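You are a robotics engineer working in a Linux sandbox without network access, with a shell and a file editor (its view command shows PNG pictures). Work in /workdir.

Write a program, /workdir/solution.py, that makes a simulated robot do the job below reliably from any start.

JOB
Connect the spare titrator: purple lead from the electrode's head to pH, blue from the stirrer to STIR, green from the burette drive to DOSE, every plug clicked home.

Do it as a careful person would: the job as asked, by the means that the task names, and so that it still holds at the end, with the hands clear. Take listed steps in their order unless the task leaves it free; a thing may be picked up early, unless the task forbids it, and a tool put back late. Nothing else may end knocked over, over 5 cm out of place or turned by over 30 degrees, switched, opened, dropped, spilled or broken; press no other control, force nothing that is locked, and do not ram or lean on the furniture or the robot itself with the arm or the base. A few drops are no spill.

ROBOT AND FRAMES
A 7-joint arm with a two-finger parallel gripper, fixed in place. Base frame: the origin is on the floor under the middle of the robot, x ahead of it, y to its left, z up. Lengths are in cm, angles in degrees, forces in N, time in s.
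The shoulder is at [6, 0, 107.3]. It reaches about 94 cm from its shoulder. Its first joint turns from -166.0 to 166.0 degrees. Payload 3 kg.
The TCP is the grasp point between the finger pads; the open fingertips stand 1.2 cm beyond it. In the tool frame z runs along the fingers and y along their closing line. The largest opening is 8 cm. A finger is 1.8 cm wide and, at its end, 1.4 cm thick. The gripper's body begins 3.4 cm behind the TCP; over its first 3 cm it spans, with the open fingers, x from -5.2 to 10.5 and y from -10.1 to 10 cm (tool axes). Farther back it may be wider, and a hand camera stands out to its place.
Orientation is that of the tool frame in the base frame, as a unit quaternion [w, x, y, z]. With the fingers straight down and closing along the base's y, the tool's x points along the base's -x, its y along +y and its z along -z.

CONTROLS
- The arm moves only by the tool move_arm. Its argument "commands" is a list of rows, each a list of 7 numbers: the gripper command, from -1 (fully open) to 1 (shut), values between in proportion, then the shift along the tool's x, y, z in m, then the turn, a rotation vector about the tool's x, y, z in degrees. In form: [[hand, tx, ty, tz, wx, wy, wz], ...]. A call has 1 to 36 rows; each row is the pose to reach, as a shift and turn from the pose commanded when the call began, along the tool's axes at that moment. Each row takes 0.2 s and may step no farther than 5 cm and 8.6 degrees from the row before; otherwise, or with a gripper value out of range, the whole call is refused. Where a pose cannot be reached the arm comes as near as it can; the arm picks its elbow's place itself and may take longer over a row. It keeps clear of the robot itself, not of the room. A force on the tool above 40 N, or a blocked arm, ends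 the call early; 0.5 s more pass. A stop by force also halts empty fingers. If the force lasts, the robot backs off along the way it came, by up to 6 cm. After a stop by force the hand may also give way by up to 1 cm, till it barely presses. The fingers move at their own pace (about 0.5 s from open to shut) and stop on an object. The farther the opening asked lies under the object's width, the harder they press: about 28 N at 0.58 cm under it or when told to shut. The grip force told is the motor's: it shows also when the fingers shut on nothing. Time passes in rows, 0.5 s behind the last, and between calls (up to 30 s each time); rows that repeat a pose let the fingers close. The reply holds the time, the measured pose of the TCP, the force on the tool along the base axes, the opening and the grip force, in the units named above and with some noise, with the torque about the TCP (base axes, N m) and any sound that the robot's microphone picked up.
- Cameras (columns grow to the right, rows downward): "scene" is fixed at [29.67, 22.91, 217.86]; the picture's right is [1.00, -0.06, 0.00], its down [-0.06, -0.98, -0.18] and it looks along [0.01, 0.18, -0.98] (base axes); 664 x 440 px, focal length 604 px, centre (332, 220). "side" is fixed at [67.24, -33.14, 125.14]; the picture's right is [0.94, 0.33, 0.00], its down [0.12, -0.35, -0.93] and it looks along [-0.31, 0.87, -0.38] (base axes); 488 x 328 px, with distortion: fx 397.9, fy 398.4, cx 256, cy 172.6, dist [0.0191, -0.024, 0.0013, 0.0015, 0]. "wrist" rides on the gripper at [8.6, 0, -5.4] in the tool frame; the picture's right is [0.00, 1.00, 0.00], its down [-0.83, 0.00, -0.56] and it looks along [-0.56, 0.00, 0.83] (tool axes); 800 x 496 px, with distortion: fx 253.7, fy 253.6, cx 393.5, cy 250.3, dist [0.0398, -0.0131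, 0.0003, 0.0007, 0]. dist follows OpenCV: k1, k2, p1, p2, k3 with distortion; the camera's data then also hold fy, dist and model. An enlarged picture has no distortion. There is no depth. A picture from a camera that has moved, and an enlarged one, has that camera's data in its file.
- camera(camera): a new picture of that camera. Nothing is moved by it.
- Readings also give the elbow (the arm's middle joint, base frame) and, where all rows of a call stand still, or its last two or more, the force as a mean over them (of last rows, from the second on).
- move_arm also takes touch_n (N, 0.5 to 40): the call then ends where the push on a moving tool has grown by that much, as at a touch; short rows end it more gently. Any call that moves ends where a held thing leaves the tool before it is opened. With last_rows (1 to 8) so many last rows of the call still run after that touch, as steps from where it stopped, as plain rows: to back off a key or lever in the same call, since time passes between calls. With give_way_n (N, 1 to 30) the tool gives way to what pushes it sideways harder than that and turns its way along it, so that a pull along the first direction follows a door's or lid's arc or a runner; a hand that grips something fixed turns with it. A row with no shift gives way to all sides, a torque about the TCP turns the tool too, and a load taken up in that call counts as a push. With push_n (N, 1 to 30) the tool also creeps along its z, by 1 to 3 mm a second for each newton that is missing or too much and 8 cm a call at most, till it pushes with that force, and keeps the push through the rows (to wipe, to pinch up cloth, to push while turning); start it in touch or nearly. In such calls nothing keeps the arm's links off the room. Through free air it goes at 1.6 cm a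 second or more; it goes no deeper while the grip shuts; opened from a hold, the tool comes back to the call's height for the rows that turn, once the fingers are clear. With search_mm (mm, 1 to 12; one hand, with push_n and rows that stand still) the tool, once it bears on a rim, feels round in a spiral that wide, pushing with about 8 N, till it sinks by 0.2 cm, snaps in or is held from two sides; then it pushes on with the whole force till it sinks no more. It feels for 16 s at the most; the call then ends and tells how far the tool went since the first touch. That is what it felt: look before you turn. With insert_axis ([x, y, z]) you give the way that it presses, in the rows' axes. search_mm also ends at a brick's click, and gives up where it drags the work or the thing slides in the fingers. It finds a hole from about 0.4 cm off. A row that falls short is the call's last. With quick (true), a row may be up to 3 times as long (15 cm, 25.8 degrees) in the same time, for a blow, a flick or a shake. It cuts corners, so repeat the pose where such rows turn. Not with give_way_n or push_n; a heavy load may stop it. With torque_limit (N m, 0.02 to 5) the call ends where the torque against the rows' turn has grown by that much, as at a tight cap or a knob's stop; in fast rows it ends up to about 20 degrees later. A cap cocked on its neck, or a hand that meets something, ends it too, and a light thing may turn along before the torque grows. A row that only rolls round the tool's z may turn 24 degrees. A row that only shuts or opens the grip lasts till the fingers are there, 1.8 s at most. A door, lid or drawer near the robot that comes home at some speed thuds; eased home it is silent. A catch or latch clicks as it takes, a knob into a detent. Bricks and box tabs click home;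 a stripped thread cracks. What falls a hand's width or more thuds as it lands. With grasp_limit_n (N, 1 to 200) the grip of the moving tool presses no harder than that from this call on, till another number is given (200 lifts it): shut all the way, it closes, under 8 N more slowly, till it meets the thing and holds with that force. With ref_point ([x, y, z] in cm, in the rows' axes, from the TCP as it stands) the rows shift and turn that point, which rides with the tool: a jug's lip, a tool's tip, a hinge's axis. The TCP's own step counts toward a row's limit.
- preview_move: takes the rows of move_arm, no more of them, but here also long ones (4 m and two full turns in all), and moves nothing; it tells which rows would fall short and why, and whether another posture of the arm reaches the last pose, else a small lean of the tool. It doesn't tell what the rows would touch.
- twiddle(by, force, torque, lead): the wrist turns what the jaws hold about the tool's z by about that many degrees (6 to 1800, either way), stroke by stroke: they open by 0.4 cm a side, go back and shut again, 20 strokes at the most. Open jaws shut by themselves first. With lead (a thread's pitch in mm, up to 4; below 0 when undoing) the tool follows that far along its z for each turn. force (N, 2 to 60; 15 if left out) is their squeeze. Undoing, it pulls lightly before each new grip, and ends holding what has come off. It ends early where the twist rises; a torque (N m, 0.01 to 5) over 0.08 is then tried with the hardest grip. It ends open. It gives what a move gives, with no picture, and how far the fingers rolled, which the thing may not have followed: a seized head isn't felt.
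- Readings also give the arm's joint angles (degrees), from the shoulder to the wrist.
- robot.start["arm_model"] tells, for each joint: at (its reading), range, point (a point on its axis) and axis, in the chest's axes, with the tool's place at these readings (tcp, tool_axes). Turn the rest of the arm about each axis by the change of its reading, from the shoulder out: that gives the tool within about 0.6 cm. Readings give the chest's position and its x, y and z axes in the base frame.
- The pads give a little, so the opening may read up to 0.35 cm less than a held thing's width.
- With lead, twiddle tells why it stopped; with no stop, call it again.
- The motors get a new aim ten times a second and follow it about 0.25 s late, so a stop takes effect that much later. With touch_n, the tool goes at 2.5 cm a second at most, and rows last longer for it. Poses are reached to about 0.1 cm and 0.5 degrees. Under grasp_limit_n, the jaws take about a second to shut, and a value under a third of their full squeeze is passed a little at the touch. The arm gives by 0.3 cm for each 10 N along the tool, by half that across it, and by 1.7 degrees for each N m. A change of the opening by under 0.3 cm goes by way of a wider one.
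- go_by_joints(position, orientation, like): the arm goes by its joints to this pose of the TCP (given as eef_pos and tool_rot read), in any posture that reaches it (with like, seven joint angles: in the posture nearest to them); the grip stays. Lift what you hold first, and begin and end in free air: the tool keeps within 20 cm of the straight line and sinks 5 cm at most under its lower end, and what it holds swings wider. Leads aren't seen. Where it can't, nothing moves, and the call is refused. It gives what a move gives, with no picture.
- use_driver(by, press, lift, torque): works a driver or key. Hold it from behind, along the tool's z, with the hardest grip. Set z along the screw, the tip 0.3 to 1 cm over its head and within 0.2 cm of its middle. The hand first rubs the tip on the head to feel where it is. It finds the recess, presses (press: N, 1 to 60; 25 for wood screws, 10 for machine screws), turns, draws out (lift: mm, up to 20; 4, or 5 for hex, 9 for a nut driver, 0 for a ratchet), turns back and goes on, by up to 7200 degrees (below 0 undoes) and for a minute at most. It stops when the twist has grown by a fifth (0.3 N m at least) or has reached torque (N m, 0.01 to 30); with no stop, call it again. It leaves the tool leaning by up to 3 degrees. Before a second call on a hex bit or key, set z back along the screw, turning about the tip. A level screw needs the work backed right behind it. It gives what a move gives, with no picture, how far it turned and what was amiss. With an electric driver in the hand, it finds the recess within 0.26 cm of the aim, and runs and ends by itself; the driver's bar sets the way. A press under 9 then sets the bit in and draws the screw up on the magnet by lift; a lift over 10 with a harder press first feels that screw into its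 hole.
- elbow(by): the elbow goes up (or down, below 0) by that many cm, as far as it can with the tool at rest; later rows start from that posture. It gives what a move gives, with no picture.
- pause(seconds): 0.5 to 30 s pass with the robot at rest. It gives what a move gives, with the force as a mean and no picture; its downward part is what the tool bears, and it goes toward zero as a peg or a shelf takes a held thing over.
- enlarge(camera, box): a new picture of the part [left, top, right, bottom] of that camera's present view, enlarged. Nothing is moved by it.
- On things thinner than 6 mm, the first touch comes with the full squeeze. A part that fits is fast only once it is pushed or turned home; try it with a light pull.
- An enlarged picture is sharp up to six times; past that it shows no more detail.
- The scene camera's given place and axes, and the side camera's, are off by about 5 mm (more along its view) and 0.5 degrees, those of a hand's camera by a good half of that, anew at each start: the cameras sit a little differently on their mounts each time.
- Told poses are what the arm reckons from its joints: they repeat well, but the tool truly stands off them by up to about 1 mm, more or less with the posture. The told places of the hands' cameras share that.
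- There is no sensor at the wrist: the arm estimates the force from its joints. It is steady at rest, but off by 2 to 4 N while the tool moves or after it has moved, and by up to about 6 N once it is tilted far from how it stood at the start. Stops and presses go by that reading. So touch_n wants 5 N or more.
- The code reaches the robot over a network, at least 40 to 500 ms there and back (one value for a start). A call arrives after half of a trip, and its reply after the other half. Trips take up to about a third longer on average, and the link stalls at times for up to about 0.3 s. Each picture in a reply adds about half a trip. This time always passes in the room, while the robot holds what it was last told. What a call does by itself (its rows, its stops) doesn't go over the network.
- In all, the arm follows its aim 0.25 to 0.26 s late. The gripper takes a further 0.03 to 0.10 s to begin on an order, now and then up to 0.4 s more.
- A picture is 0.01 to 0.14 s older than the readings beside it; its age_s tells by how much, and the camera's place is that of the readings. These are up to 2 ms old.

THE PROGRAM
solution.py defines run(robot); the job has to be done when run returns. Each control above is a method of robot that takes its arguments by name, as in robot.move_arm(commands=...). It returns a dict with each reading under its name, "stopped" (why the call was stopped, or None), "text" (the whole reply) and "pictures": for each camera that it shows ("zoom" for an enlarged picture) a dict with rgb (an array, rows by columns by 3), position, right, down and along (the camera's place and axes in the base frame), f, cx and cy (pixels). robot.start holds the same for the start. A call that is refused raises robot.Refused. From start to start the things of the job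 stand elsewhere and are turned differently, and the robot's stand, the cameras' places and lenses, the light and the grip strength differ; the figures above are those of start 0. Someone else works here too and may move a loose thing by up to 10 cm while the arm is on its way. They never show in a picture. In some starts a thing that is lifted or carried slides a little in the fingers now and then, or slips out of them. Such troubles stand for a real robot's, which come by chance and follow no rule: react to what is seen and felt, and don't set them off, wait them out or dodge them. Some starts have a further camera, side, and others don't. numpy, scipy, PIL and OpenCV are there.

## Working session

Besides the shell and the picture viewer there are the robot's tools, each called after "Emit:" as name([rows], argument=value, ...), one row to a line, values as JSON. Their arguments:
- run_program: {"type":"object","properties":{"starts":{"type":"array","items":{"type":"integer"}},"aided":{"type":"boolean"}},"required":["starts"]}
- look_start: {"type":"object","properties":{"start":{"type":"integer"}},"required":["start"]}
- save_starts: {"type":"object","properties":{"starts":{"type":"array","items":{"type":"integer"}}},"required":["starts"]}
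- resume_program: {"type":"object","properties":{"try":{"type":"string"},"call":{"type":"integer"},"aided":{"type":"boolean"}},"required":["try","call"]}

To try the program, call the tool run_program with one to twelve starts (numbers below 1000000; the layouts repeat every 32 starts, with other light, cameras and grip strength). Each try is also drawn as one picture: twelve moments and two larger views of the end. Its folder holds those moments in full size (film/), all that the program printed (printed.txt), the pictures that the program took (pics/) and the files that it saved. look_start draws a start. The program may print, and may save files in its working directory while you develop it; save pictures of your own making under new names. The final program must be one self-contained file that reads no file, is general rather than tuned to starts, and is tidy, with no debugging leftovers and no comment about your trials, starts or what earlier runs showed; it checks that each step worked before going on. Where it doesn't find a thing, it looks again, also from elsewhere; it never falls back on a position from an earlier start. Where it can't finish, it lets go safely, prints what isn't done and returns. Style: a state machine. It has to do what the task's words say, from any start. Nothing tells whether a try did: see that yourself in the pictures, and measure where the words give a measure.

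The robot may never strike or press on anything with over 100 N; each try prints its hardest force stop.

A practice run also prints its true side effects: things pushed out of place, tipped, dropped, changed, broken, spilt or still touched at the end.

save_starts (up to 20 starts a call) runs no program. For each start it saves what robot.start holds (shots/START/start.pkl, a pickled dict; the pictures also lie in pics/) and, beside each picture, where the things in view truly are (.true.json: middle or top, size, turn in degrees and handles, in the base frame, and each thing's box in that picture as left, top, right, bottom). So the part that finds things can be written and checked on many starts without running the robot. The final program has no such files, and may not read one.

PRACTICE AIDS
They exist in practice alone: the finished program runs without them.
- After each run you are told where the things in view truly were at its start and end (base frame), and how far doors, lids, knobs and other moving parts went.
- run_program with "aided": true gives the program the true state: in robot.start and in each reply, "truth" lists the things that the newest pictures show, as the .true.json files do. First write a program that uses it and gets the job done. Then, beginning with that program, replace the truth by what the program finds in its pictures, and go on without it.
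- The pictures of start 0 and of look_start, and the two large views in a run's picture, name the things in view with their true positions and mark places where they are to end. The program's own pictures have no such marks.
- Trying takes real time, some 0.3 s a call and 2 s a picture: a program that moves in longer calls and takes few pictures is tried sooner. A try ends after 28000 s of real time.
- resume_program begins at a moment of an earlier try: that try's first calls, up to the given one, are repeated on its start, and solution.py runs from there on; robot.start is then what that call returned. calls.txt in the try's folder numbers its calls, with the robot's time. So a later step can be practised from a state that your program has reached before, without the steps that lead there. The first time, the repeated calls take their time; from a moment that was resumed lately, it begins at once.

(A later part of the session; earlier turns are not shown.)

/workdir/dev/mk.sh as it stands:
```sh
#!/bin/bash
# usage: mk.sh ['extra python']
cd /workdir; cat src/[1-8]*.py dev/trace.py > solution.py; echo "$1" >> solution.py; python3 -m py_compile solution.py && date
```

```bash
cd /workdir; cat src/60_bench.py src/70_arm.py
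```

```text
# ---------------------------------------------------------------- the bench
# The bench frame has its origin under the titrator's middle socket, x pointing into the devices and y to the left.

# Blocks that make up each device: from x, to x, half width, height.
DEVICE_BLOCKS = {"titrator": [(0, 14.5, 9.0, 15.5)],
                 "stirrer": [(0, 13, 5.5, 9.3), (4.2, 13.5, 1.3, 19.3), (10.5, 13.5, 1.0, 23.5)],
                 "drive": [(0, 14, 5.1, 10.3), (1.0, 6.2, 2.5, 21.5), (5.5, 14, 5.1, 22.5)]}
CLUTTER_HEIGHT = 10.0
TRACE_STEP = 0.5


class Socket:
    """A socket, and how far the hand must lean back to bring a plug home in it."""

    def __init__(self, name, colour, pose, lean):
        self.name, self.colour, self.pose, self.lean = name, colour, pose, lean
        self.upright = pose.R[2, 0] < -0.5
        self.plugged, self.tries, self.pushes = False, 0, 0


class Loose:
    """A plug that lies on the bench."""

    def __init__(self, colour, pose):
        self.colour, self.pose = colour, pose

    @property
    def middle(self):
        return self.pose(BODY_MIDDLE)


class Chart:
    """A top view of the bench; rows run toward the devices, columns to the left."""
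    CELL = 0.15
    CORNER, EXTENT = np.array([-30.0, -54.0]), np.array([45.0, 108.0])

    def __init__(self, frame):
        self.frame, self.shape = frame, tuple(np.round(self.EXTENT / self.CELL).astype(int))
        self.places = np.indices(self.shape).transpose(1, 2, 0) * self.CELL + self.CORNER
        self.x, self.y = self.places[..., 0], self.places[..., 1]

    def pixels(self, view, height):
        return view.project(self.frame(np.dstack([self.places, np.full(self.shape, height)])))

    def coloured(self, view, colour, height):
        pixels = self.pixels(view, height)
        return (sample(view.masks[colour], pixels) > 0.5) & view.shows(pixels)

    def cells(self, points):
        """The rows and columns under base frame points, kept within the chart."""
        cells = np.round((self.frame.local(points)[..., :2] - self.CORNER) / self.CELL).astype(int)
        return tuple(np.moveaxis(np.clip(cells, 0, np.array(self.shape) - 1), -1, 0))

    def block(self, pose, back, front, half_width):
        """The cells under a rectangle that lies along a pose's x."""
        rows, columns = self.cells(pose([[back, -half_width, 0], [front, -half_width, 0],
                                         [front, half_width, 0], [back, half_width, 0]]))
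        return cv2.fillConvexPoly(np.zeros(self.shape, np.uint8), np.column_stack([columns, rows]), 1) > 0

    def around(self, point, radius):
        """The cells within a radius of a base frame point."""
        return np.linalg.norm(self.places - self.frame.local(point)[:2], axis=2) < radius

    def disc(self, radius):
        size = 2 * int(round(radius / self.CELL)) + 1
        return cv2.getStructuringElement(cv2.MORPH_ELLIPSE, (size, size))

    def grown(self, cells, radius):
        return cv2.dilate(cells.astype(np.float32), self.disc(radius)).astype(cells.dtype)

    def thick(self, cells, radius):
        """Those parts of a mask that a disc of this radius fits into."""
        return cv2.morphologyEx(cells.astype(np.uint8), cv2.MORPH_OPEN, self.disc(radius)) > 0


class Bench:
    """The devices with their sockets, and what else stands and lies before them."""

    def __init__(self, faces, head, views):
        titrator = faces["titrator"]
        self.frame = titrator.shifted(-SOCKET_HEIGHT * UP)
        self.chart = chart = Chart(self.frame)
        on_titrator = lambda colour: titrator * Pose([0, FACES["titrator"][colour], 0])
        self.sockets = [Socket("pH", "purple", on_titrator("purple"), 29.5),
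                        Socket("the electrode's head", "purple", head, 25.0),
                        Socket("the stirrer", "blue", faces["stirrer"], 26.0),
                        Socket("STIR", "blue", on_titrator("blue"), 29.5),
                        Socket("the burette drive", "green", faces["drive"], 26.0),
                        Socket("DOSE", "green", on_titrator("green"), 29.5)]
        self.devices = np.max([chart.block(faces[name], *block[:3]) * np.float32(block[3])
                               for name, blocks in DEVICE_BLOCKS.items() for block in blocks], axis=0)
        bare, shown = zip(*(self.bare(view) for view in views))
        self.ever_bare, shown = np.any(bare, axis=0), np.any(shown, axis=0)
        rows = np.flatnonzero(self.ever_bare.sum(axis=1) > 0.5 * shown.sum(axis=1))
        columns = np.flatnonzero(self.ever_bare.sum(axis=0) > 0.25 * shown.sum(axis=0))
        self.top = np.zeros(chart.shape, bool)
        self.top[rows[0] + 2:, columns[0] + 2:columns[-1] - 1] = True
        self.depth = -chart.x[rows[0], 0]
        self.inland = cv2.distanceTransform(self.top.astype(np.uint8), cv2.DIST_L2, 3) * chart.CELL + 0.2
        self.clutter = np.zeros(chart.shape, bool)
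        for view in views:
            self.note_clutter(view)

    def side(self, pose):
        return self.frame.local(pose.p)[1]

    def out(self, point):
        """How far a point lies before the devices."""
        return -self.frame.local(point)[0]

    def heading(self, pose):
        """The heading of a plug, or of a hand with its camera behind, counted the way the wrist can turn."""
        x, y, _ = pose.R[:, 1] @ self.frame.R
        return wrap(np.degrees(np.arctan2(-x, y)) - 35) + 35

    def bare(self, view):
        """The cells that show the bare bench, and all that the view shows."""
        chart = self.chart
        pixels = chart.pixels(view, 0.0)
        shown, shade = view.shows(pixels), np.log(sample(view.rgb, pixels) + 8)
        light = shade.mean(axis=2)
        hue = shade - light[..., None]
        strip = shown & (np.abs(chart.x + 9) < 7) & (np.abs(chart.y) < 28)
        alike = np.linalg.norm(hue - np.median(hue[strip], axis=0), axis=2) < 0.09
        return shown & alike & (np.abs(light - np.median(light[strip]) + 0.1) < 0.5), shown

    def leads(self, view, height):
        """The cells under anything that has a lead's colour, if it lies at this height."""
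        return np.any([self.chart.coloured(view, colour, height) for colour in HUES], axis=0)

    def cables(self, view, plug):
        """The cells under cables, on the bench or a little over it, but for a plug and its own tail."""
        chart = self.chart
        own = chart.block(plug.pose, -7, 1.8, SHAPES[plug.colour].width / 2 + 0.6)
        return np.any([chart.coloured(view, colour, height) & ~(own & (colour == plug.colour))
                       for colour in HUES for height in (CABLE_RADIUS, 1.0)], axis=0)

    def note_clutter(self, view):
        """Notes what stands on the bench besides the leads, where the devices don't hide it."""
        chart = self.chart
        bare, shown = self.bare(view)
        self.ever_bare |= bare
        leads = chart.grown(self.leads(view, 0.0), 0.45)
        other = self.top & ~bare & ~leads & ((chart.x < -0.8) | ~self.ever_bare) & (self.devices == 0)
        self.clutter = np.where(shown, chart.thick(other & shown, 0.9), self.clutter)

    def heights(self, margin, plugs=()):
        """How high things stand over each cell, with a margin round these loose plugs and more round the rest."""
        chart = self.chart
        fixed = [self.devices, self.clutter * np.float32(CLUTTER_HEIGHT)]
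        fixed += [chart.block(socket.pose, -4, 0, 0.9) * np.float32(SOCKET_HEIGHT + 0.8)
                  for socket in self.sockets if socket.plugged and not socket.upright]
        loose = [np.zeros_like(self.devices)]
        loose += [chart.block(plug.pose, -3.7, 0.9, SHAPES[plug.colour].width / 2) * np.float32(1.3) for plug in plugs]
        return np.maximum(chart.grown(np.max(fixed, axis=0), margin + 0.3),
                          chart.grown(np.max(loose, axis=0), max(margin, 0)))

    def clears(self, heights, points):
        return bool(np.all(points[:, 2] - self.frame.p[2] > heights[self.chart.cells(points)]))

    def plug_patches(self, view, colour, covered):
        """Poses, up to their sense, for the patches of a colour that are as thick as a plug, or as a covered one."""
        chart, height = self.chart, SHAPES[colour].height / 2
        cells = chart.coloured(view, colour, height) & (self.devices == 0)
        if covered:
            cells |= ~chart.thick(~cells, 0.45) & chart.grown(self.leads(view, height), 0.15)
        cells = chart.thick(cells, 0.3 if covered else 0.45)
        count, labels, stats, _ = cv2.connectedComponentsWithStats(cells.astype(np.uint8))
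        seats = view.project([socket.pose(BODY_MIDDLE) for socket in self.sockets if socket.colour == colour])
        for label in range(1, count):
            if 1.3 < stats[label, cv2.CC_STAT_AREA] * chart.CELL ** 2 < 13:
                places = chart.places[labels == label]
                axis = np.linalg.eigh(np.cov(places.T))[1][:, 1]
                middle = self.frame * Pose([*places.mean(axis=0), height], level_axes(heading_of(axis)))
                if np.linalg.norm(seats - view.project(middle.p), axis=1).min() > 1.5 * view.scale(middle.p):
                    yield middle * Pose(-BODY_MIDDLE)

    def plugs_among(self, view, colour, guesses):
        """The plugs that lie on the bench at these guesses, the surest first."""
        found = []
        for guess in guesses:
            pose, seen = fit_lying_plug([view], colour, guess)
            evidence, pose = max(((plug_evidence(view, colour, p), p) for p in (pose, turned_round(pose))),
                                 key=lambda sense: sense[0])
            on_bench = (self.top & self.ever_bare)[self.chart.around(pose(BODY_MIDDLE), 3.5)].mean() > 0.12
            in_sight = self.clears(self.devices, np.linspace(pose(BODY_MIDDLE), view.camera.p, 60))
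            if seen > 0.3 and evidence > 1.1 and on_bench and in_sight:
                found.append((seen + evidence, pose))
        return [Loose(colour, pose) for _, pose in sorted(found, key=lambda plug: -plug[0])]

    def find_plugs(self, view, colour):
        """A lead's loose plugs. Where fewer lie open than it has empty sockets, they are sought under other leads."""
        plugs = self.plugs_among(view, colour, self.plug_patches(view, colour, False))[:2]
        missing = sum(not socket.plugged for socket in self.sockets if socket.colour == colour) - len(plugs)
        if missing > 0:
            guesses = [guess for guess in self.plug_patches(view, colour, True)
                       if all(np.linalg.norm(guess(BODY_MIDDLE) - plug.middle) > 3 for plug in plugs)]
            plugs += self.plugs_among(view, colour, guesses)[:missing]
        return plugs

    def hangs(self, lead):
        """Whether a traced lead comes up over the bench's edge."""
        return len(lead) > 0 and -lead[0, 0] >= self.depth

    def trace_lead(self, view, colour, plug, length):
        """Bench x and y along a lead from one of its plugs on, up to the bench's edge, as if all of it lay flat."""
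        own = cv2.GaussianBlur(self.chart.coloured(view, colour, CABLE_RADIUS).astype(np.float32), (0, 0), 1.3)
        body = plug([[-back, 0, CABLE_RADIUS - SHAPES[colour].height / 2] for back in np.arange(0, 4.6, TRACE_STEP)])
        path = list(self.frame.local(view.on_plane(view.project(body), self.frame.p + CABLE_RADIUS * UP))[:, :2])
        heading, lost = np.radians(heading_of(path[-1] - path[0])), 0
        bends = np.radians(np.arange(-24, 25, 3))[:, None]
        while len(path) * TRACE_STEP < length and lost < 5 and -path[-1][0] < self.depth:
            angles = heading + bends * [1, 1.3, 1.5, 1.6]
            ahead = path[-1] + TRACE_STEP * np.cumsum(np.dstack([np.cos(angles), np.sin(angles)]), axis=1)
            support = sample(own, ((ahead - Chart.CORNER) / Chart.CELL)[..., ::-1])
            best = np.argmax(support.mean(axis=1) - 0.15 * np.abs(bends[:, 0]))
            heading, lost = angles[best, 0], 0 if support[best, 0] > 0.15 else lost + 1
            path.append(ahead[best, 0])
        return np.array(path[:len(path) - lost])


# ---------------------------------------------------------------- the arm

SHOULDER_X = 6.0


class Arm:
    """Moves the hand through poses and takes pictures with it."""

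    def __init__(self, robot):
        self.robot, self.optics, self.asked_opening = robot, Optics(), 8.0
        self.sounds, self.cramped = "", False
        self.note(robot.start)
        self.wide = View(robot.start["pictures"]["wrist"], self.tool, self.opening, self.optics)

    def note(self, reply):
        w, x, y, z = reply["tool_rot"]
        self.tool = Pose(reply["eef_pos"], Rotation.from_quat([x, y, z, w]).as_matrix())
        self.opening = reply["grip_width"]
        self.stopped = bool(reply.get("stopped"))
        self.sounds += str(reply.get("heard", ""))

    def heard(self, sound):
        """Whether a sound was heard since it was last asked for."""
        heard, self.sounds = sound in self.sounds, self.sounds.replace(sound, "")
        return heard

    def reached(self, goal, tolerance):
        """Whether the hand is at a pose. If it isn't although nothing stopped it, the arm's posture is cramped."""
        there = np.linalg.norm(self.tool.p - goal.p) < tolerance
        self.cramped |= not (there or self.stopped)
        return there

    def rows(self, poses):
        """The poses as rows of a call that begins where the hand is."""
        steps = [self.tool.inverse() * pose for pose in poses]
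        grip = float(np.clip(1 - self.asked_opening / 4, -1, 1))
        return [[grip, *(step.p / 100).tolist(), *rotation_vector(step.R).tolist()] for step in steps]

    def move(self, *stations, step=4.6, turn=8.2, **options):
        """Goes through the stations in straight lines; tells whether it came through."""
        path = []
        for last, station in zip((self.tool, *stations), stations):
            steps = max(np.linalg.norm(station.p - last.p) / step,
                        np.linalg.norm(rotation_vector(last.R.T @ station.R)) / turn)
            path += between(last, station, int(np.ceil(steps - 1e-3)))
        while path:
            count = 1
            while count < min(36, len(path)) and np.linalg.norm(rotation_vector(self.tool.R.T @ path[count].R)) < 165:
                count += 1
            self.note(self.robot.move_arm(commands=self.rows(path[:count]), **options))
            if self.stopped or not self.reached(path[count - 1], 0.9):
                return False
            path = path[count:]
        return True

    def lower(self, goal):
        """Comes down on a pose from above, gently at the end, or as far as it can; tells whether it got there."""
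        self.move(goal.shifted(1.2 * UP))
        self.move(*(goal.shifted(height * UP) for height in (0.9, 0.6, 0.36, 0.2, 0.1, 0.04, 0)), touch_n=8)
        return self.reached(goal, 0.5)

    def drag(self, start, end, wary):
        """Draws a cable along a stroke. A wary hand goes slowly; where a lead comes taut, it stops and gives slack."""
        if not wary:
            self.move(start, end, step=1.0)
        elif not self.move(start, end, step=0.4, touch_n=10):
            way_back = start.p - self.tool.p
            way_back *= 2 / max(np.linalg.norm(way_back), 2)
            self.move(self.tool.shifted(0.25 * UP), self.tool.shifted(0.5 * UP + way_back), step=1.0)

    def change_posture(self, goal, swivel):
        """Goes to a pose in free air with the wrist bent the way that leaves it most room; stays put if it can't."""
        bearing = np.degrees(np.arctan2(goal.p[1], goal.p[0] - SHOULDER_X))
        roll = wrap(bearing - np.degrees(np.arctan2(-goal.R[0, 1], goal.R[1, 1])) + 45) - 45
        x, y, z, w = Rotation.from_matrix(goal.R).as_quat().tolist()
        self.cramped = False
        with suppress(self.robot.Refused):
            self.note(self.robot.go_by_joints(position=goal.p.tolist(), orientation=[w, x, y, z],
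                                              like=[bearing - swivel, -10, swivel, 140, 0, 50, roll]))

    def set_opening(self, opening, **options):
        self.asked_opening = opening
        self.note(self.robot.move_arm(commands=self.rows([self.tool] * 2), **options))

    def shut_gently(self):
        """Shuts the fingers slowly, so that a plug which they turn doesn't flick its cable; then squeezes."""
        self.set_opening(0.0, grasp_limit_n=4)
        self.set_opening(0.0, grasp_limit_n=200)

    def press(self, goal, force, step):
        """Creeps toward a pose until the push has grown by force, and takes the load off."""
        if self.move(goal, step=step, touch_n=force) and np.linalg.norm(self.tool.p - goal.p) > 0.2:
            self.move(self.tool.shifted(self.tool.p - goal.p))

    def feel_in(self, direction, force, width):
        """Presses along a direction while feeling round (width in mm) for a hole."""
        self.note(self.robot.move_arm(commands=self.rows([self.tool] * 3), push_n=force, search_mm=width,
                                      insert_axis=(direction @ self.tool.R).tolist()))

    def look(self):
        picture = self.robot.camera(camera="wrist")["pictures"]["wrist"]
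        self.wide = View(picture, self.tool, self.opening, self.optics)
        return self.wide

    def zoom(self, points, margin):
        """An enlarged picture of the part of the present view that holds the points, with a margin in cm."""
        wide = self.wide
        points = wide.tool(self.tool.local(np.atleast_2d(points)))
        pixels = wide.project(points)
        half = np.ptp(pixels, axis=0) / 2 + margin * wide.scale(points[0])
        half = wide.size * np.clip(np.max(half / wide.size), 1 / 12, 0.45)
        middle = np.clip((pixels.min(axis=0) + pixels.max(axis=0)) / 2, half + 1, wide.size - half - 1)
        box = np.round(np.concatenate([middle - half, middle + half])).astype(int).tolist()
        picture = self.robot.enlarge(camera="wrist", box=box)["pictures"]["zoom"]
        return View(picture, self.tool, self.opening, self.optics)
```

```bash
cd /workdir; dev/mk.sh
```

```text
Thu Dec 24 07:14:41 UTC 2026
```

Emit:
run_program(starts=[256,257,258,259,260,261,262,263])

```text
start 256: the program ran to its end; ended at 280 s after 196 calls; force stops 0; side effects: none; picture: runs/075_start256/film.png
truly, at the start (base frame, cm): green lead middle [39.6, 42.4, 74.3]; green plug middle [22.2, 56.5, 74.6], turned 50.0 degrees; green plug middle [56.8, 27.9, 74.6], turned -130.0 degrees; blue lead middle [33.4, 53.9, 74.3]; blue plug middle [18.0, 70.3, 74.7], turned 47.0 degrees; blue plug middle [48.7, 37.3, 74.7], turned -137.0 degrees; purple lead middle [35.6, 51.5, 74.4]; purple plug middle [15.6, 65.4, 74.7], turned 46.0 degrees; purple plug middle [55.8, 37.7, 74.7], turned -125.0 degrees
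truly, at the end (base frame, cm): green lead middle [44.6, 38.4, 76.3]; green plug middle [47.9, 49.3, 79.0], turned -45.0 degrees; green plug middle [60.2, 37.0, 79.0], turned -47.0 degrees; blue lead middle [31.3, 52.3, 76.3]; blue plug middle [28.6, 68.9, 79.0], turned -45.0 degrees; blue plug middle [44.5, 53.0, 79.0], turned -45.0 degrees; purple lead middle [33.7, 64.4, 86.6]; purple plug middle [33.4, 73.8, 94.5], turned -169.0 degrees; purple plug middle [40.8, 56.4, 78.9], turned -45.0 degrees; green case middle [67.4, 13.7, 74.8], turned -51.0 degrees
truly, parts that move: mailer left inner wall turns from 90 (shut) to 0 (open) degrees: 0 at the start, 0 to 0 on the way, 0 at the end; mailer left wall top turns from 90 (shut) to 0 (open) degrees: 0 at the start, 0 to 0 on the way, 0 at the end; mailer left outer wall turns from 90 (shut) to 0 (open) degrees: 0 at the start, 0 to 0 on the way, 0 at the end; mailer left back ear turns from 90 (shut) to 0 (open) degrees: 0 at the start, 0 to 0 on the way, 0 at the end
 | pH@15 mvb@26 rakp@33 OK | head@61 OK | rrer@84 mvb@95 OK | STIR@120 OK | rive@140 OK | DOSE@161 OK END cpu 24 MB 426 plugged [1, 1, 1, 1, 1, 1]

start 257: the program ran to its end; ended at 275 s after 197 calls; force stops 0; side effects: none; picture: runs/075_start257/film.png
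truly, at the start (base frame, cm): green lead middle [29.4, 43.1, 74.3]; green plug middle [12.5, 57.9, 74.6], turned 48.0 degrees; green plug middle [46.0, 27.9, 74.6], turned -132.0 degrees; blue lead middle [27.7, 56.7, 74.3]; blue plug middle [12.3, 73.2, 74.7], turned 41.0 degrees; blue plug middle [41.2, 38.8, 74.7], turned -154.0 degrees; purple lead middle [33.4, 41.7, 74.5]; purple plug middle [18.2, 59.5, 74.7], turned 17.0 degrees; purple plug middle [53.1, 27.9, 74.7], turned -129.0 degrees; white flask middle [54.9, 7.2, 74.9], turned -37.0 degrees
truly, at the end (base frame, cm): green lead middle [37.7, 38.1, 76.3]; green plug middle [40.8, 49.3, 78.9], turned -45.0 degrees; green plug middle [53.2, 36.9, 79.0], turned -45.0 degrees; blue lead middle [24.5, 52.1, 76.5]; blue plug middle [21.6, 68.9, 79.0], turned -45.0 degrees; blue plug middle [37.5, 53.0, 79.0], turned -45.0 degrees; purple lead middle [26.3, 66.2, 85.7]; purple plug middle [26.4, 73.7, 94.5], turned -14.0 degrees; purple plug middle [33.8, 56.4, 79.0], turned -45.0 degrees; green case middle [60.3, 13.6, 74.8], turned -51.0 degrees
truly, parts that move: mailer left inner wall turns from 90 (shut) to 0 (open) degrees: 0 at the start, 0 to 0 on the way, 0 at the end; mailer left wall top turns from 90 (shut) to 0 (open) degrees: 0 at the start, 0 to 0 on the way, 0 at the end; mailer left outer wall turns from 90 (shut) to 0 (open) degrees: 0 at the start, 0 to 0 on the way, 0 at the end; mailer left back ear turns from 90 (shut) to 0 (open) degrees: 0 at the start, 0 to 0 on the way, 0 at the end; mailer left front ear turns from 90 (shut) to 0 (open) degrees: -0 at the start, -0 to -0 on the way, -0 at the end
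 | pH@15 mvp@26 OK | head@52 OK | rrer@75 rakb@77 mvb@93 OK | STIR@119 OK | rive@141 OK | DOSE@162 OK END cpu 23 MB 426 plugged [1, 1, 1, 1, 1, 1]

start 258: the program ran to its end; ended at 693 s after 438 calls; force stops 0; side effects: none; picture: runs/075_start258/film.png
truly, at the start (base frame, cm): green lead middle [33.6, 40.7, 74.3]; green plug middle [17.8, 56.7, 74.6], turned 44.0 degrees; green plug middle [49.0, 24.4, 74.6], turned -136.0 degrees; blue lead middle [36.4, 50.7, 74.4]; blue plug middle [24.8, 70.0, 74.7], turned 36.0 degrees; blue plug middle [41.8, 29.3, 74.7], turned -180.0 degrees; purple lead middle [39.6, 45.3, 74.3]; purple plug middle [23.7, 64.0, 74.7], turned 40.0 degrees; purple plug middle [55.0, 26.3, 74.7], turned -141.0 degrees
truly, at the end (base frame, cm): green lead middle [46.5, 34.8, 76.2]; green plug middle [47.9, 49.3, 79.0], turned -45.0 degrees; green plug middle [60.3, 36.9, 79.0], turned -45.0 degrees; blue lead middle [36.1, 57.5, 77.5]; blue plug middle [28.6, 68.9, 79.0], turned 135.0 degrees; blue plug middle [44.5, 53.0, 79.0], turned -45.0 degrees; purple lead middle [34.2, 65.8, 85.7]; purple plug middle [33.4, 73.8, 94.5], turned -132.0 degrees; purple plug middle [40.8, 56.4, 79.0], turned -45.0 degrees; green case middle [67.4, 13.6, 74.8], turned -51.0 degrees
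truly, parts that move: mailer left inner wall turns from 90 (shut) to 0 (open) degrees: 0 at the start, 0 to 0 on the way, 0 at the end; mailer left wall top turns from 90 (shut) to 0 (open) degrees: 0 at the start, 0 to 0 on the way, 0 at the end; mailer left outer wall turns from 90 (shut) to 0 (open) degrees: 0 at the start, 0 to 0 on the way, 0 at the end; mailer left front ear turns from 90 (shut) to 0 (open) degrees: -0 at the start, -0 to -0 on the way, -0 at the end; mailer left back ear turns from 90 (shut) to 0 (open) degrees: 0 at the start, 0 to 0 on the way, 0 at the end
 | pH@15 mvb@26 mvg@41 loc mea gra lif car aim ins(#62 short) bac(JOINTS) car aim INS rel che | head@79 OK | rrer@102 mvb@113(#116 touch) mvb@129(#132 touch) mvb@144 mvb@159 mvb@175 mvb@191 loc | STIR@206 loc mea loc mea loc mea loc mea loc mea loc mea loc mea loc mea loc | rrer@238 loc | STIR@248 loc mea loc mea loc mea loc mea loc mea gra fum(thud) mvg@285 OK | rive@311 OK | DOSE@332 loc mea gra(#340 touch) fum mvg@352 mvb@367 OK ins che che che che che ins | rrer@404 OK END cpu 70 MB 426 plugged [1, 1, 1, 1, 1, 1]

start 259: the program ran to its end; ended at 301 s after 203 calls; force stops 0; side effects: none; picture: runs/075_start259/film.png
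truly, at the start (base frame, cm): green lead middle [39.7, 43.3, 74.3]; green plug middle [23.0, 58.3, 74.6], turned 48.0 degrees; green plug middle [56.2, 28.1, 74.6], turned -132.0 degrees; blue lead middle [43.6, 52.5, 74.6]; blue plug middle [25.7, 66.5, 74.7], turned -126.0 degrees; blue plug middle [62.6, 40.1, 74.7], turned 58.0 degrees; purple lead middle [50.6, 45.4, 74.5]; purple plug middle [35.0, 64.2, 74.7], turned -136.0 degrees; purple plug middle [67.9, 28.6, 74.7], turned 55.0 degrees
truly, at the end (base frame, cm): green lead middle [53.3, 35.0, 76.5]; green plug middle [55.0, 49.3, 79.0], turned -45.0 degrees; green plug middle [67.4, 36.9, 79.0], turned -45.0 degrees; blue lead middle [36.3, 53.8, 76.2]; blue plug middle [35.7, 69.0, 79.0], turned 134.0 degrees; blue plug middle [51.6, 53.0, 79.0], turned 135.0 degrees; purple lead middle [40.1, 62.6, 88.3]; purple plug middle [40.5, 73.7, 94.5], turned -97.0 degrees; purple plug middle [47.9, 56.4, 79.0], turned 136.0 degrees; green case middle [74.5, 13.7, 74.8], turned -51.0 degrees; tin middle [80.5, 19.7, 74.8], turned -30.0 degrees
truly, parts that move: mailer left inner wall turns from 90 (shut) to 0 (open) degrees: 0 at the start, 0 to 0 on the way, 0 at the end; mailer left outer wall turns from 90 (shut) to 0 (open) degrees: 0 at the start, 0 to 0 on the way, 0 at the end; mailer left back ear turns from 90 (shut) to 0 (open) degrees: 0 at the start, 0 to 0 on the way, 0 at the end; mailer left front ear turns from 90 (shut) to 0 (open) degrees: -0 at the start, -0 to -0 on the way, -0 at the end; mailer left wall top turns from 90 (shut) to 0 (open) degrees: 0 at the start, 0 to 0 on the way, 0 at the end
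 | pH@15 mvp@26 OK | head@52 OK | rrer@76 mvb@87 OK | STIR@112 loc mea gra(#121 the held thing left the tool; the commanded pose is now the me) lif layb@123 OK | rive@148 OK | DOSE@169 OK END cpu 22 MB 426 plugged [1, 1, 1, 1, 1, 1]

start 260: the program ran to its end; ended at 271 s after 197 calls; force stops 0; side effects: none; picture: runs/075_start260/film.png
truly, at the start (base frame, cm): green lead middle [38.4, 34.0, 74.3]; green plug middle [21.8, 49.1, 74.6], turned 47.0 degrees; green plug middle [54.7, 18.5, 74.6], turned -133.0 degrees; blue lead middle [32.6, 52.3, 74.3]; blue plug middle [19.3, 70.6, 74.7], turned 35.0 degrees; blue plug middle [45.7, 33.7, 74.7], turned -145.0 degrees; purple lead middle [42.9, 41.1, 74.3]; purple plug middle [27.1, 59.7, 74.7], turned 40.0 degrees; purple plug middle [58.4, 22.1, 74.7], turned -140.0 degrees
truly, at the end (base frame, cm): green lead middle [44.8, 30.5, 76.4]; green plug middle [47.9, 42.3, 79.0], turned -45.0 degrees; green plug middle [60.2, 29.9, 79.0], turned -46.0 degrees; blue lead middle [32.3, 44.7, 77.1]; blue plug middle [28.6, 61.8, 79.0], turned -44.0 degrees; blue plug middle [44.5, 46.0, 79.0], turned -45.0 degrees; purple lead middle [33.4, 58.3, 85.7]; purple plug middle [33.4, 66.7, 94.5], turned -2.0 degrees; purple plug middle [40.8, 49.3, 79.0], turned -45.0 degrees; green case middle [67.4, 6.6, 74.8], turned -51.0 degrees; tin middle [73.4, 12.6, 74.8], turned -30.0 degrees
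truly, parts that move: mailer left inner wall turns from 90 (shut) to 0 (open) degrees: 0 at the start, 0 to 0 on the way, 0 at the end; mailer left wall top turns from 90 (shut) to 0 (open) degrees: 0 at the start, 0 to 0 on the way, 0 at the end; mailer left outer wall turns from 90 (shut) to 0 (open) degrees: 0 at the start, 0 to 0 on the way, 0 at the end; mailer left back ear turns from 90 (shut) to 0 (open) degrees: 0 at the start, 0 to 0 on the way, 0 at the end; mailer left front ear turns from 90 (shut) to 0 (open) degrees: -0 at the start, -0 to -0 on the way, -0 at the end
 | pH@15 mvp@26 OK | head@53 mvp@65(#68 touch) OK | rrer@93 rakb@95 OK | STIR@121 OK | rive@143 OK | DOSE@163 OK END cpu 24 MB 426 plugged [1, 1, 1, 1, 1, 1]

start 261: the program ran to its end; ended at 353 s after 200 calls; force stops 0; side effects: none; picture: runs/075_start261/film.png
truly, at the start (base frame, cm): green lead middle [36.6, 28.1, 74.3]; green plug middle [20.1, 43.3, 74.7], turned 47.0 degrees; green plug middle [52.9, 12.7, 74.6], turned -133.0 degrees; blue lead middle [26.9, 37.2, 74.3]; blue plug middle [13.0, 55.2, 74.7], turned 37.0 degrees; blue plug middle [40.4, 19.0, 74.7], turned -143.0 degrees; purple lead middle [33.4, 46.5, 74.3]; purple plug middle [16.4, 64.1, 74.7], turned 43.0 degrees; purple plug middle [50.1, 28.6, 74.7], turned -137.0 degrees
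truly, at the end (base frame, cm): green lead middle [41.2, 27.6, 76.3]; green plug middle [44.4, 38.7, 79.0], turned -45.0 degrees; green plug middle [56.8, 26.3, 79.0], turned -45.0 degrees; blue lead middle [28.0, 41.6, 76.4]; blue plug middle [25.1, 58.3, 79.0], turned -45.0 degrees; blue plug middle [41.0, 42.4, 79.0], turned -45.0 degrees; purple lead middle [30.0, 53.6, 86.4]; purple plug middle [29.9, 63.2, 94.5], turned -146.0 degrees; purple plug middle [37.3, 45.8, 79.0], turned -45.0 degrees; green case middle [63.9, 3.1, 74.8], turned -51.0 degrees; tin middle [69.9, 9.1, 74.8], turned -30.0 degrees
truly, parts that move: mailer left inner wall turns from 90 (shut) to 0 (open) degrees: 0 at the start, 0 to 0 on the way, 0 at the end; mailer left wall top turns from 90 (shut) to 0 (open) degrees: 0 at the start, 0 to 0 on the way, 0 at the end; mailer left outer wall turns from 90 (shut) to 0 (open) degrees: 0 at the start, 0 to 0 on the way, 0 at the end; mailer left front ear turns from 90 (shut) to 0 (open) degrees: -0 at the start, -0 to -0 on the way, -0 at the end; mailer left back ear turns from 90 (shut) to 0 (open) degrees: 0 at the start, 0 to 0 on the way, 0 at the end
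 | pH@15 rakp@17 loc(#23 short;JOINTS) mea gra lif layp@37 OK | head@64 mvp@75 OK | rrer@103 OK | STIR@123 OK | rive@144 OK | DOSE@165 OK END cpu 21 MB 426 plugged [1, 1, 1, 1, 1, 1]

start 262: the program ran to its end; ended at 254 s after 173 calls; force stops 0; side effects: none; picture: runs/075_start262/film.png
truly, at the start (base frame, cm): green lead middle [41.4, 43.3, 74.3]; green plug middle [25.2, 58.9, 74.6], turned 46.0 degrees; green plug middle [57.3, 27.5, 74.6], turned -134.0 degrees; blue lead middle [36.3, 54.9, 74.3]; blue plug middle [18.8, 69.4, 74.7], turned 50.0 degrees; blue plug middle [53.5, 40.1, 74.7], turned -130.0 degrees; purple lead middle [49.3, 46.8, 74.3]; purple plug middle [31.4, 63.5, 74.7], turned 46.0 degrees; purple plug middle [66.9, 29.8, 74.7], turned -134.0 degrees
truly, at the end (base frame, cm): green lead middle [51.8, 38.0, 76.4]; green plug middle [55.0, 49.3, 79.0], turned -45.0 degrees; green plug middle [67.3, 37.0, 79.0], turned -46.0 degrees; blue lead middle [38.8, 52.2, 76.5]; blue plug middle [35.7, 68.9, 79.0], turned -45.0 degrees; blue plug middle [51.6, 53.0, 79.0], turned -44.0 degrees; purple lead middle [40.4, 66.1, 85.6]; purple plug middle [40.5, 73.7, 94.5], turned -6.0 degrees; purple plug middle [47.9, 56.4, 79.0], turned -45.0 degrees; green case middle [74.5, 13.7, 74.8], turned -51.0 degrees; tin middle [80.5, 19.7, 74.8], turned -30.0 degrees
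truly, parts that move: mailer left inner wall turns from 90 (shut) to 0 (open) degrees: 0 at the start, 0 to 0 on the way, 0 at the end; mailer left wall top turns from 90 (shut) to 0 (open) degrees: 0 at the start, 0 to 0 on the way, 0 at the end; mailer left outer wall turns from 90 (shut) to 0 (open) degrees: 0 at the start, 0 to 0 on the way, 0 at the end; mailer left back ear turns from 90 (shut) to 0 (open) degrees: 0 at the start, 0 to 0 on the way, 0 at the end; mailer left front ear turns from 90 (shut) to 0 (open) degrees: -0 at the start, -0 to -0 on the way, -0 at the end
 | pH@15 mvp@26 OK | head@53 OK | rrer@77 OK | STIR@97 OK | rive@119 OK | DOSE@139 OK END cpu 18 MB 426 plugged [1, 1, 1, 1, 1, 1]

start 263: the program ran to its end; ended at 403 s after 219 calls; force stops 0; side effects: none; picture: runs/075_start263/film.png
truly, at the start (base frame, cm): green lead middle [43.7, 39.0, 74.3]; green plug middle [27.2, 54.3, 74.6], turned 47.0 degrees; green plug middle [59.8, 23.4, 74.6], turned -133.0 degrees; blue lead middle [42.1, 59.6, 74.3]; blue plug middle [25.0, 74.3, 74.7], turned 52.0 degrees; blue plug middle [59.8, 45.8, 74.7], turned -127.0 degrees; purple lead middle [51.4, 50.1, 74.4]; purple plug middle [29.8, 59.2, 74.7], turned 84.0 degrees; purple plug middle [69.4, 33.9, 74.7], turned -134.0 degrees
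truly, at the end (base frame, cm): green lead middle [51.8, 38.4, 76.3]; green plug middle [55.0, 49.3, 78.9], turned -45.0 degrees; green plug middle [67.3, 37.0, 79.0], turned -45.0 degrees; blue lead middle [38.3, 52.3, 76.4]; blue plug middle [35.7, 68.9, 79.0], turned -45.0 degrees; blue plug middle [51.6, 53.0, 79.0], turned -45.0 degrees; purple lead middle [40.8, 65.5, 86.2]; purple plug middle [40.5, 73.8, 94.5], turned -112.0 degrees; purple plug middle [47.9, 56.4, 79.0], turned -45.0 degrees; green case middle [74.5, 13.7, 74.8], turned -51.0 degrees; tin middle [80.5, 19.7, 74.8], turned -30.0 degrees
truly, parts that move: mailer left inner wall turns from 90 (shut) to 0 (open) degrees: 0 at the start, 0 to 0 on the way, 0 at the end; mailer left wall top turns from 90 (shut) to 0 (open) degrees: 0 at the start, 0 to 0 on the way, 0 at the end; mailer left outer wall turns from 90 (shut) to 0 (open) degrees: 0 at the start, 0 to 0 on the way, 0 at the end; mailer left back ear turns from 90 (shut) to 0 (open) degrees: 0 at the start, 0 to 0 on the way, 0 at the end; mailer left front ear turns from 90 (shut) to 0 (open) degrees: -0 at the start, -0 to -0 on the way, -0 at the end
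 | pH@15 rakp@17 OK | head@43 loc mea gra lif car aim ins bac(JOINTS) car aim INS rel che | rrer@76 mvb@86 OK | STIR@112 mvb@123 mvg@138 OK | rive@164 OK | DOSE@185 OK END cpu 23 MB 426 plugged [1, 1, 1, 1, 1, 1]
```

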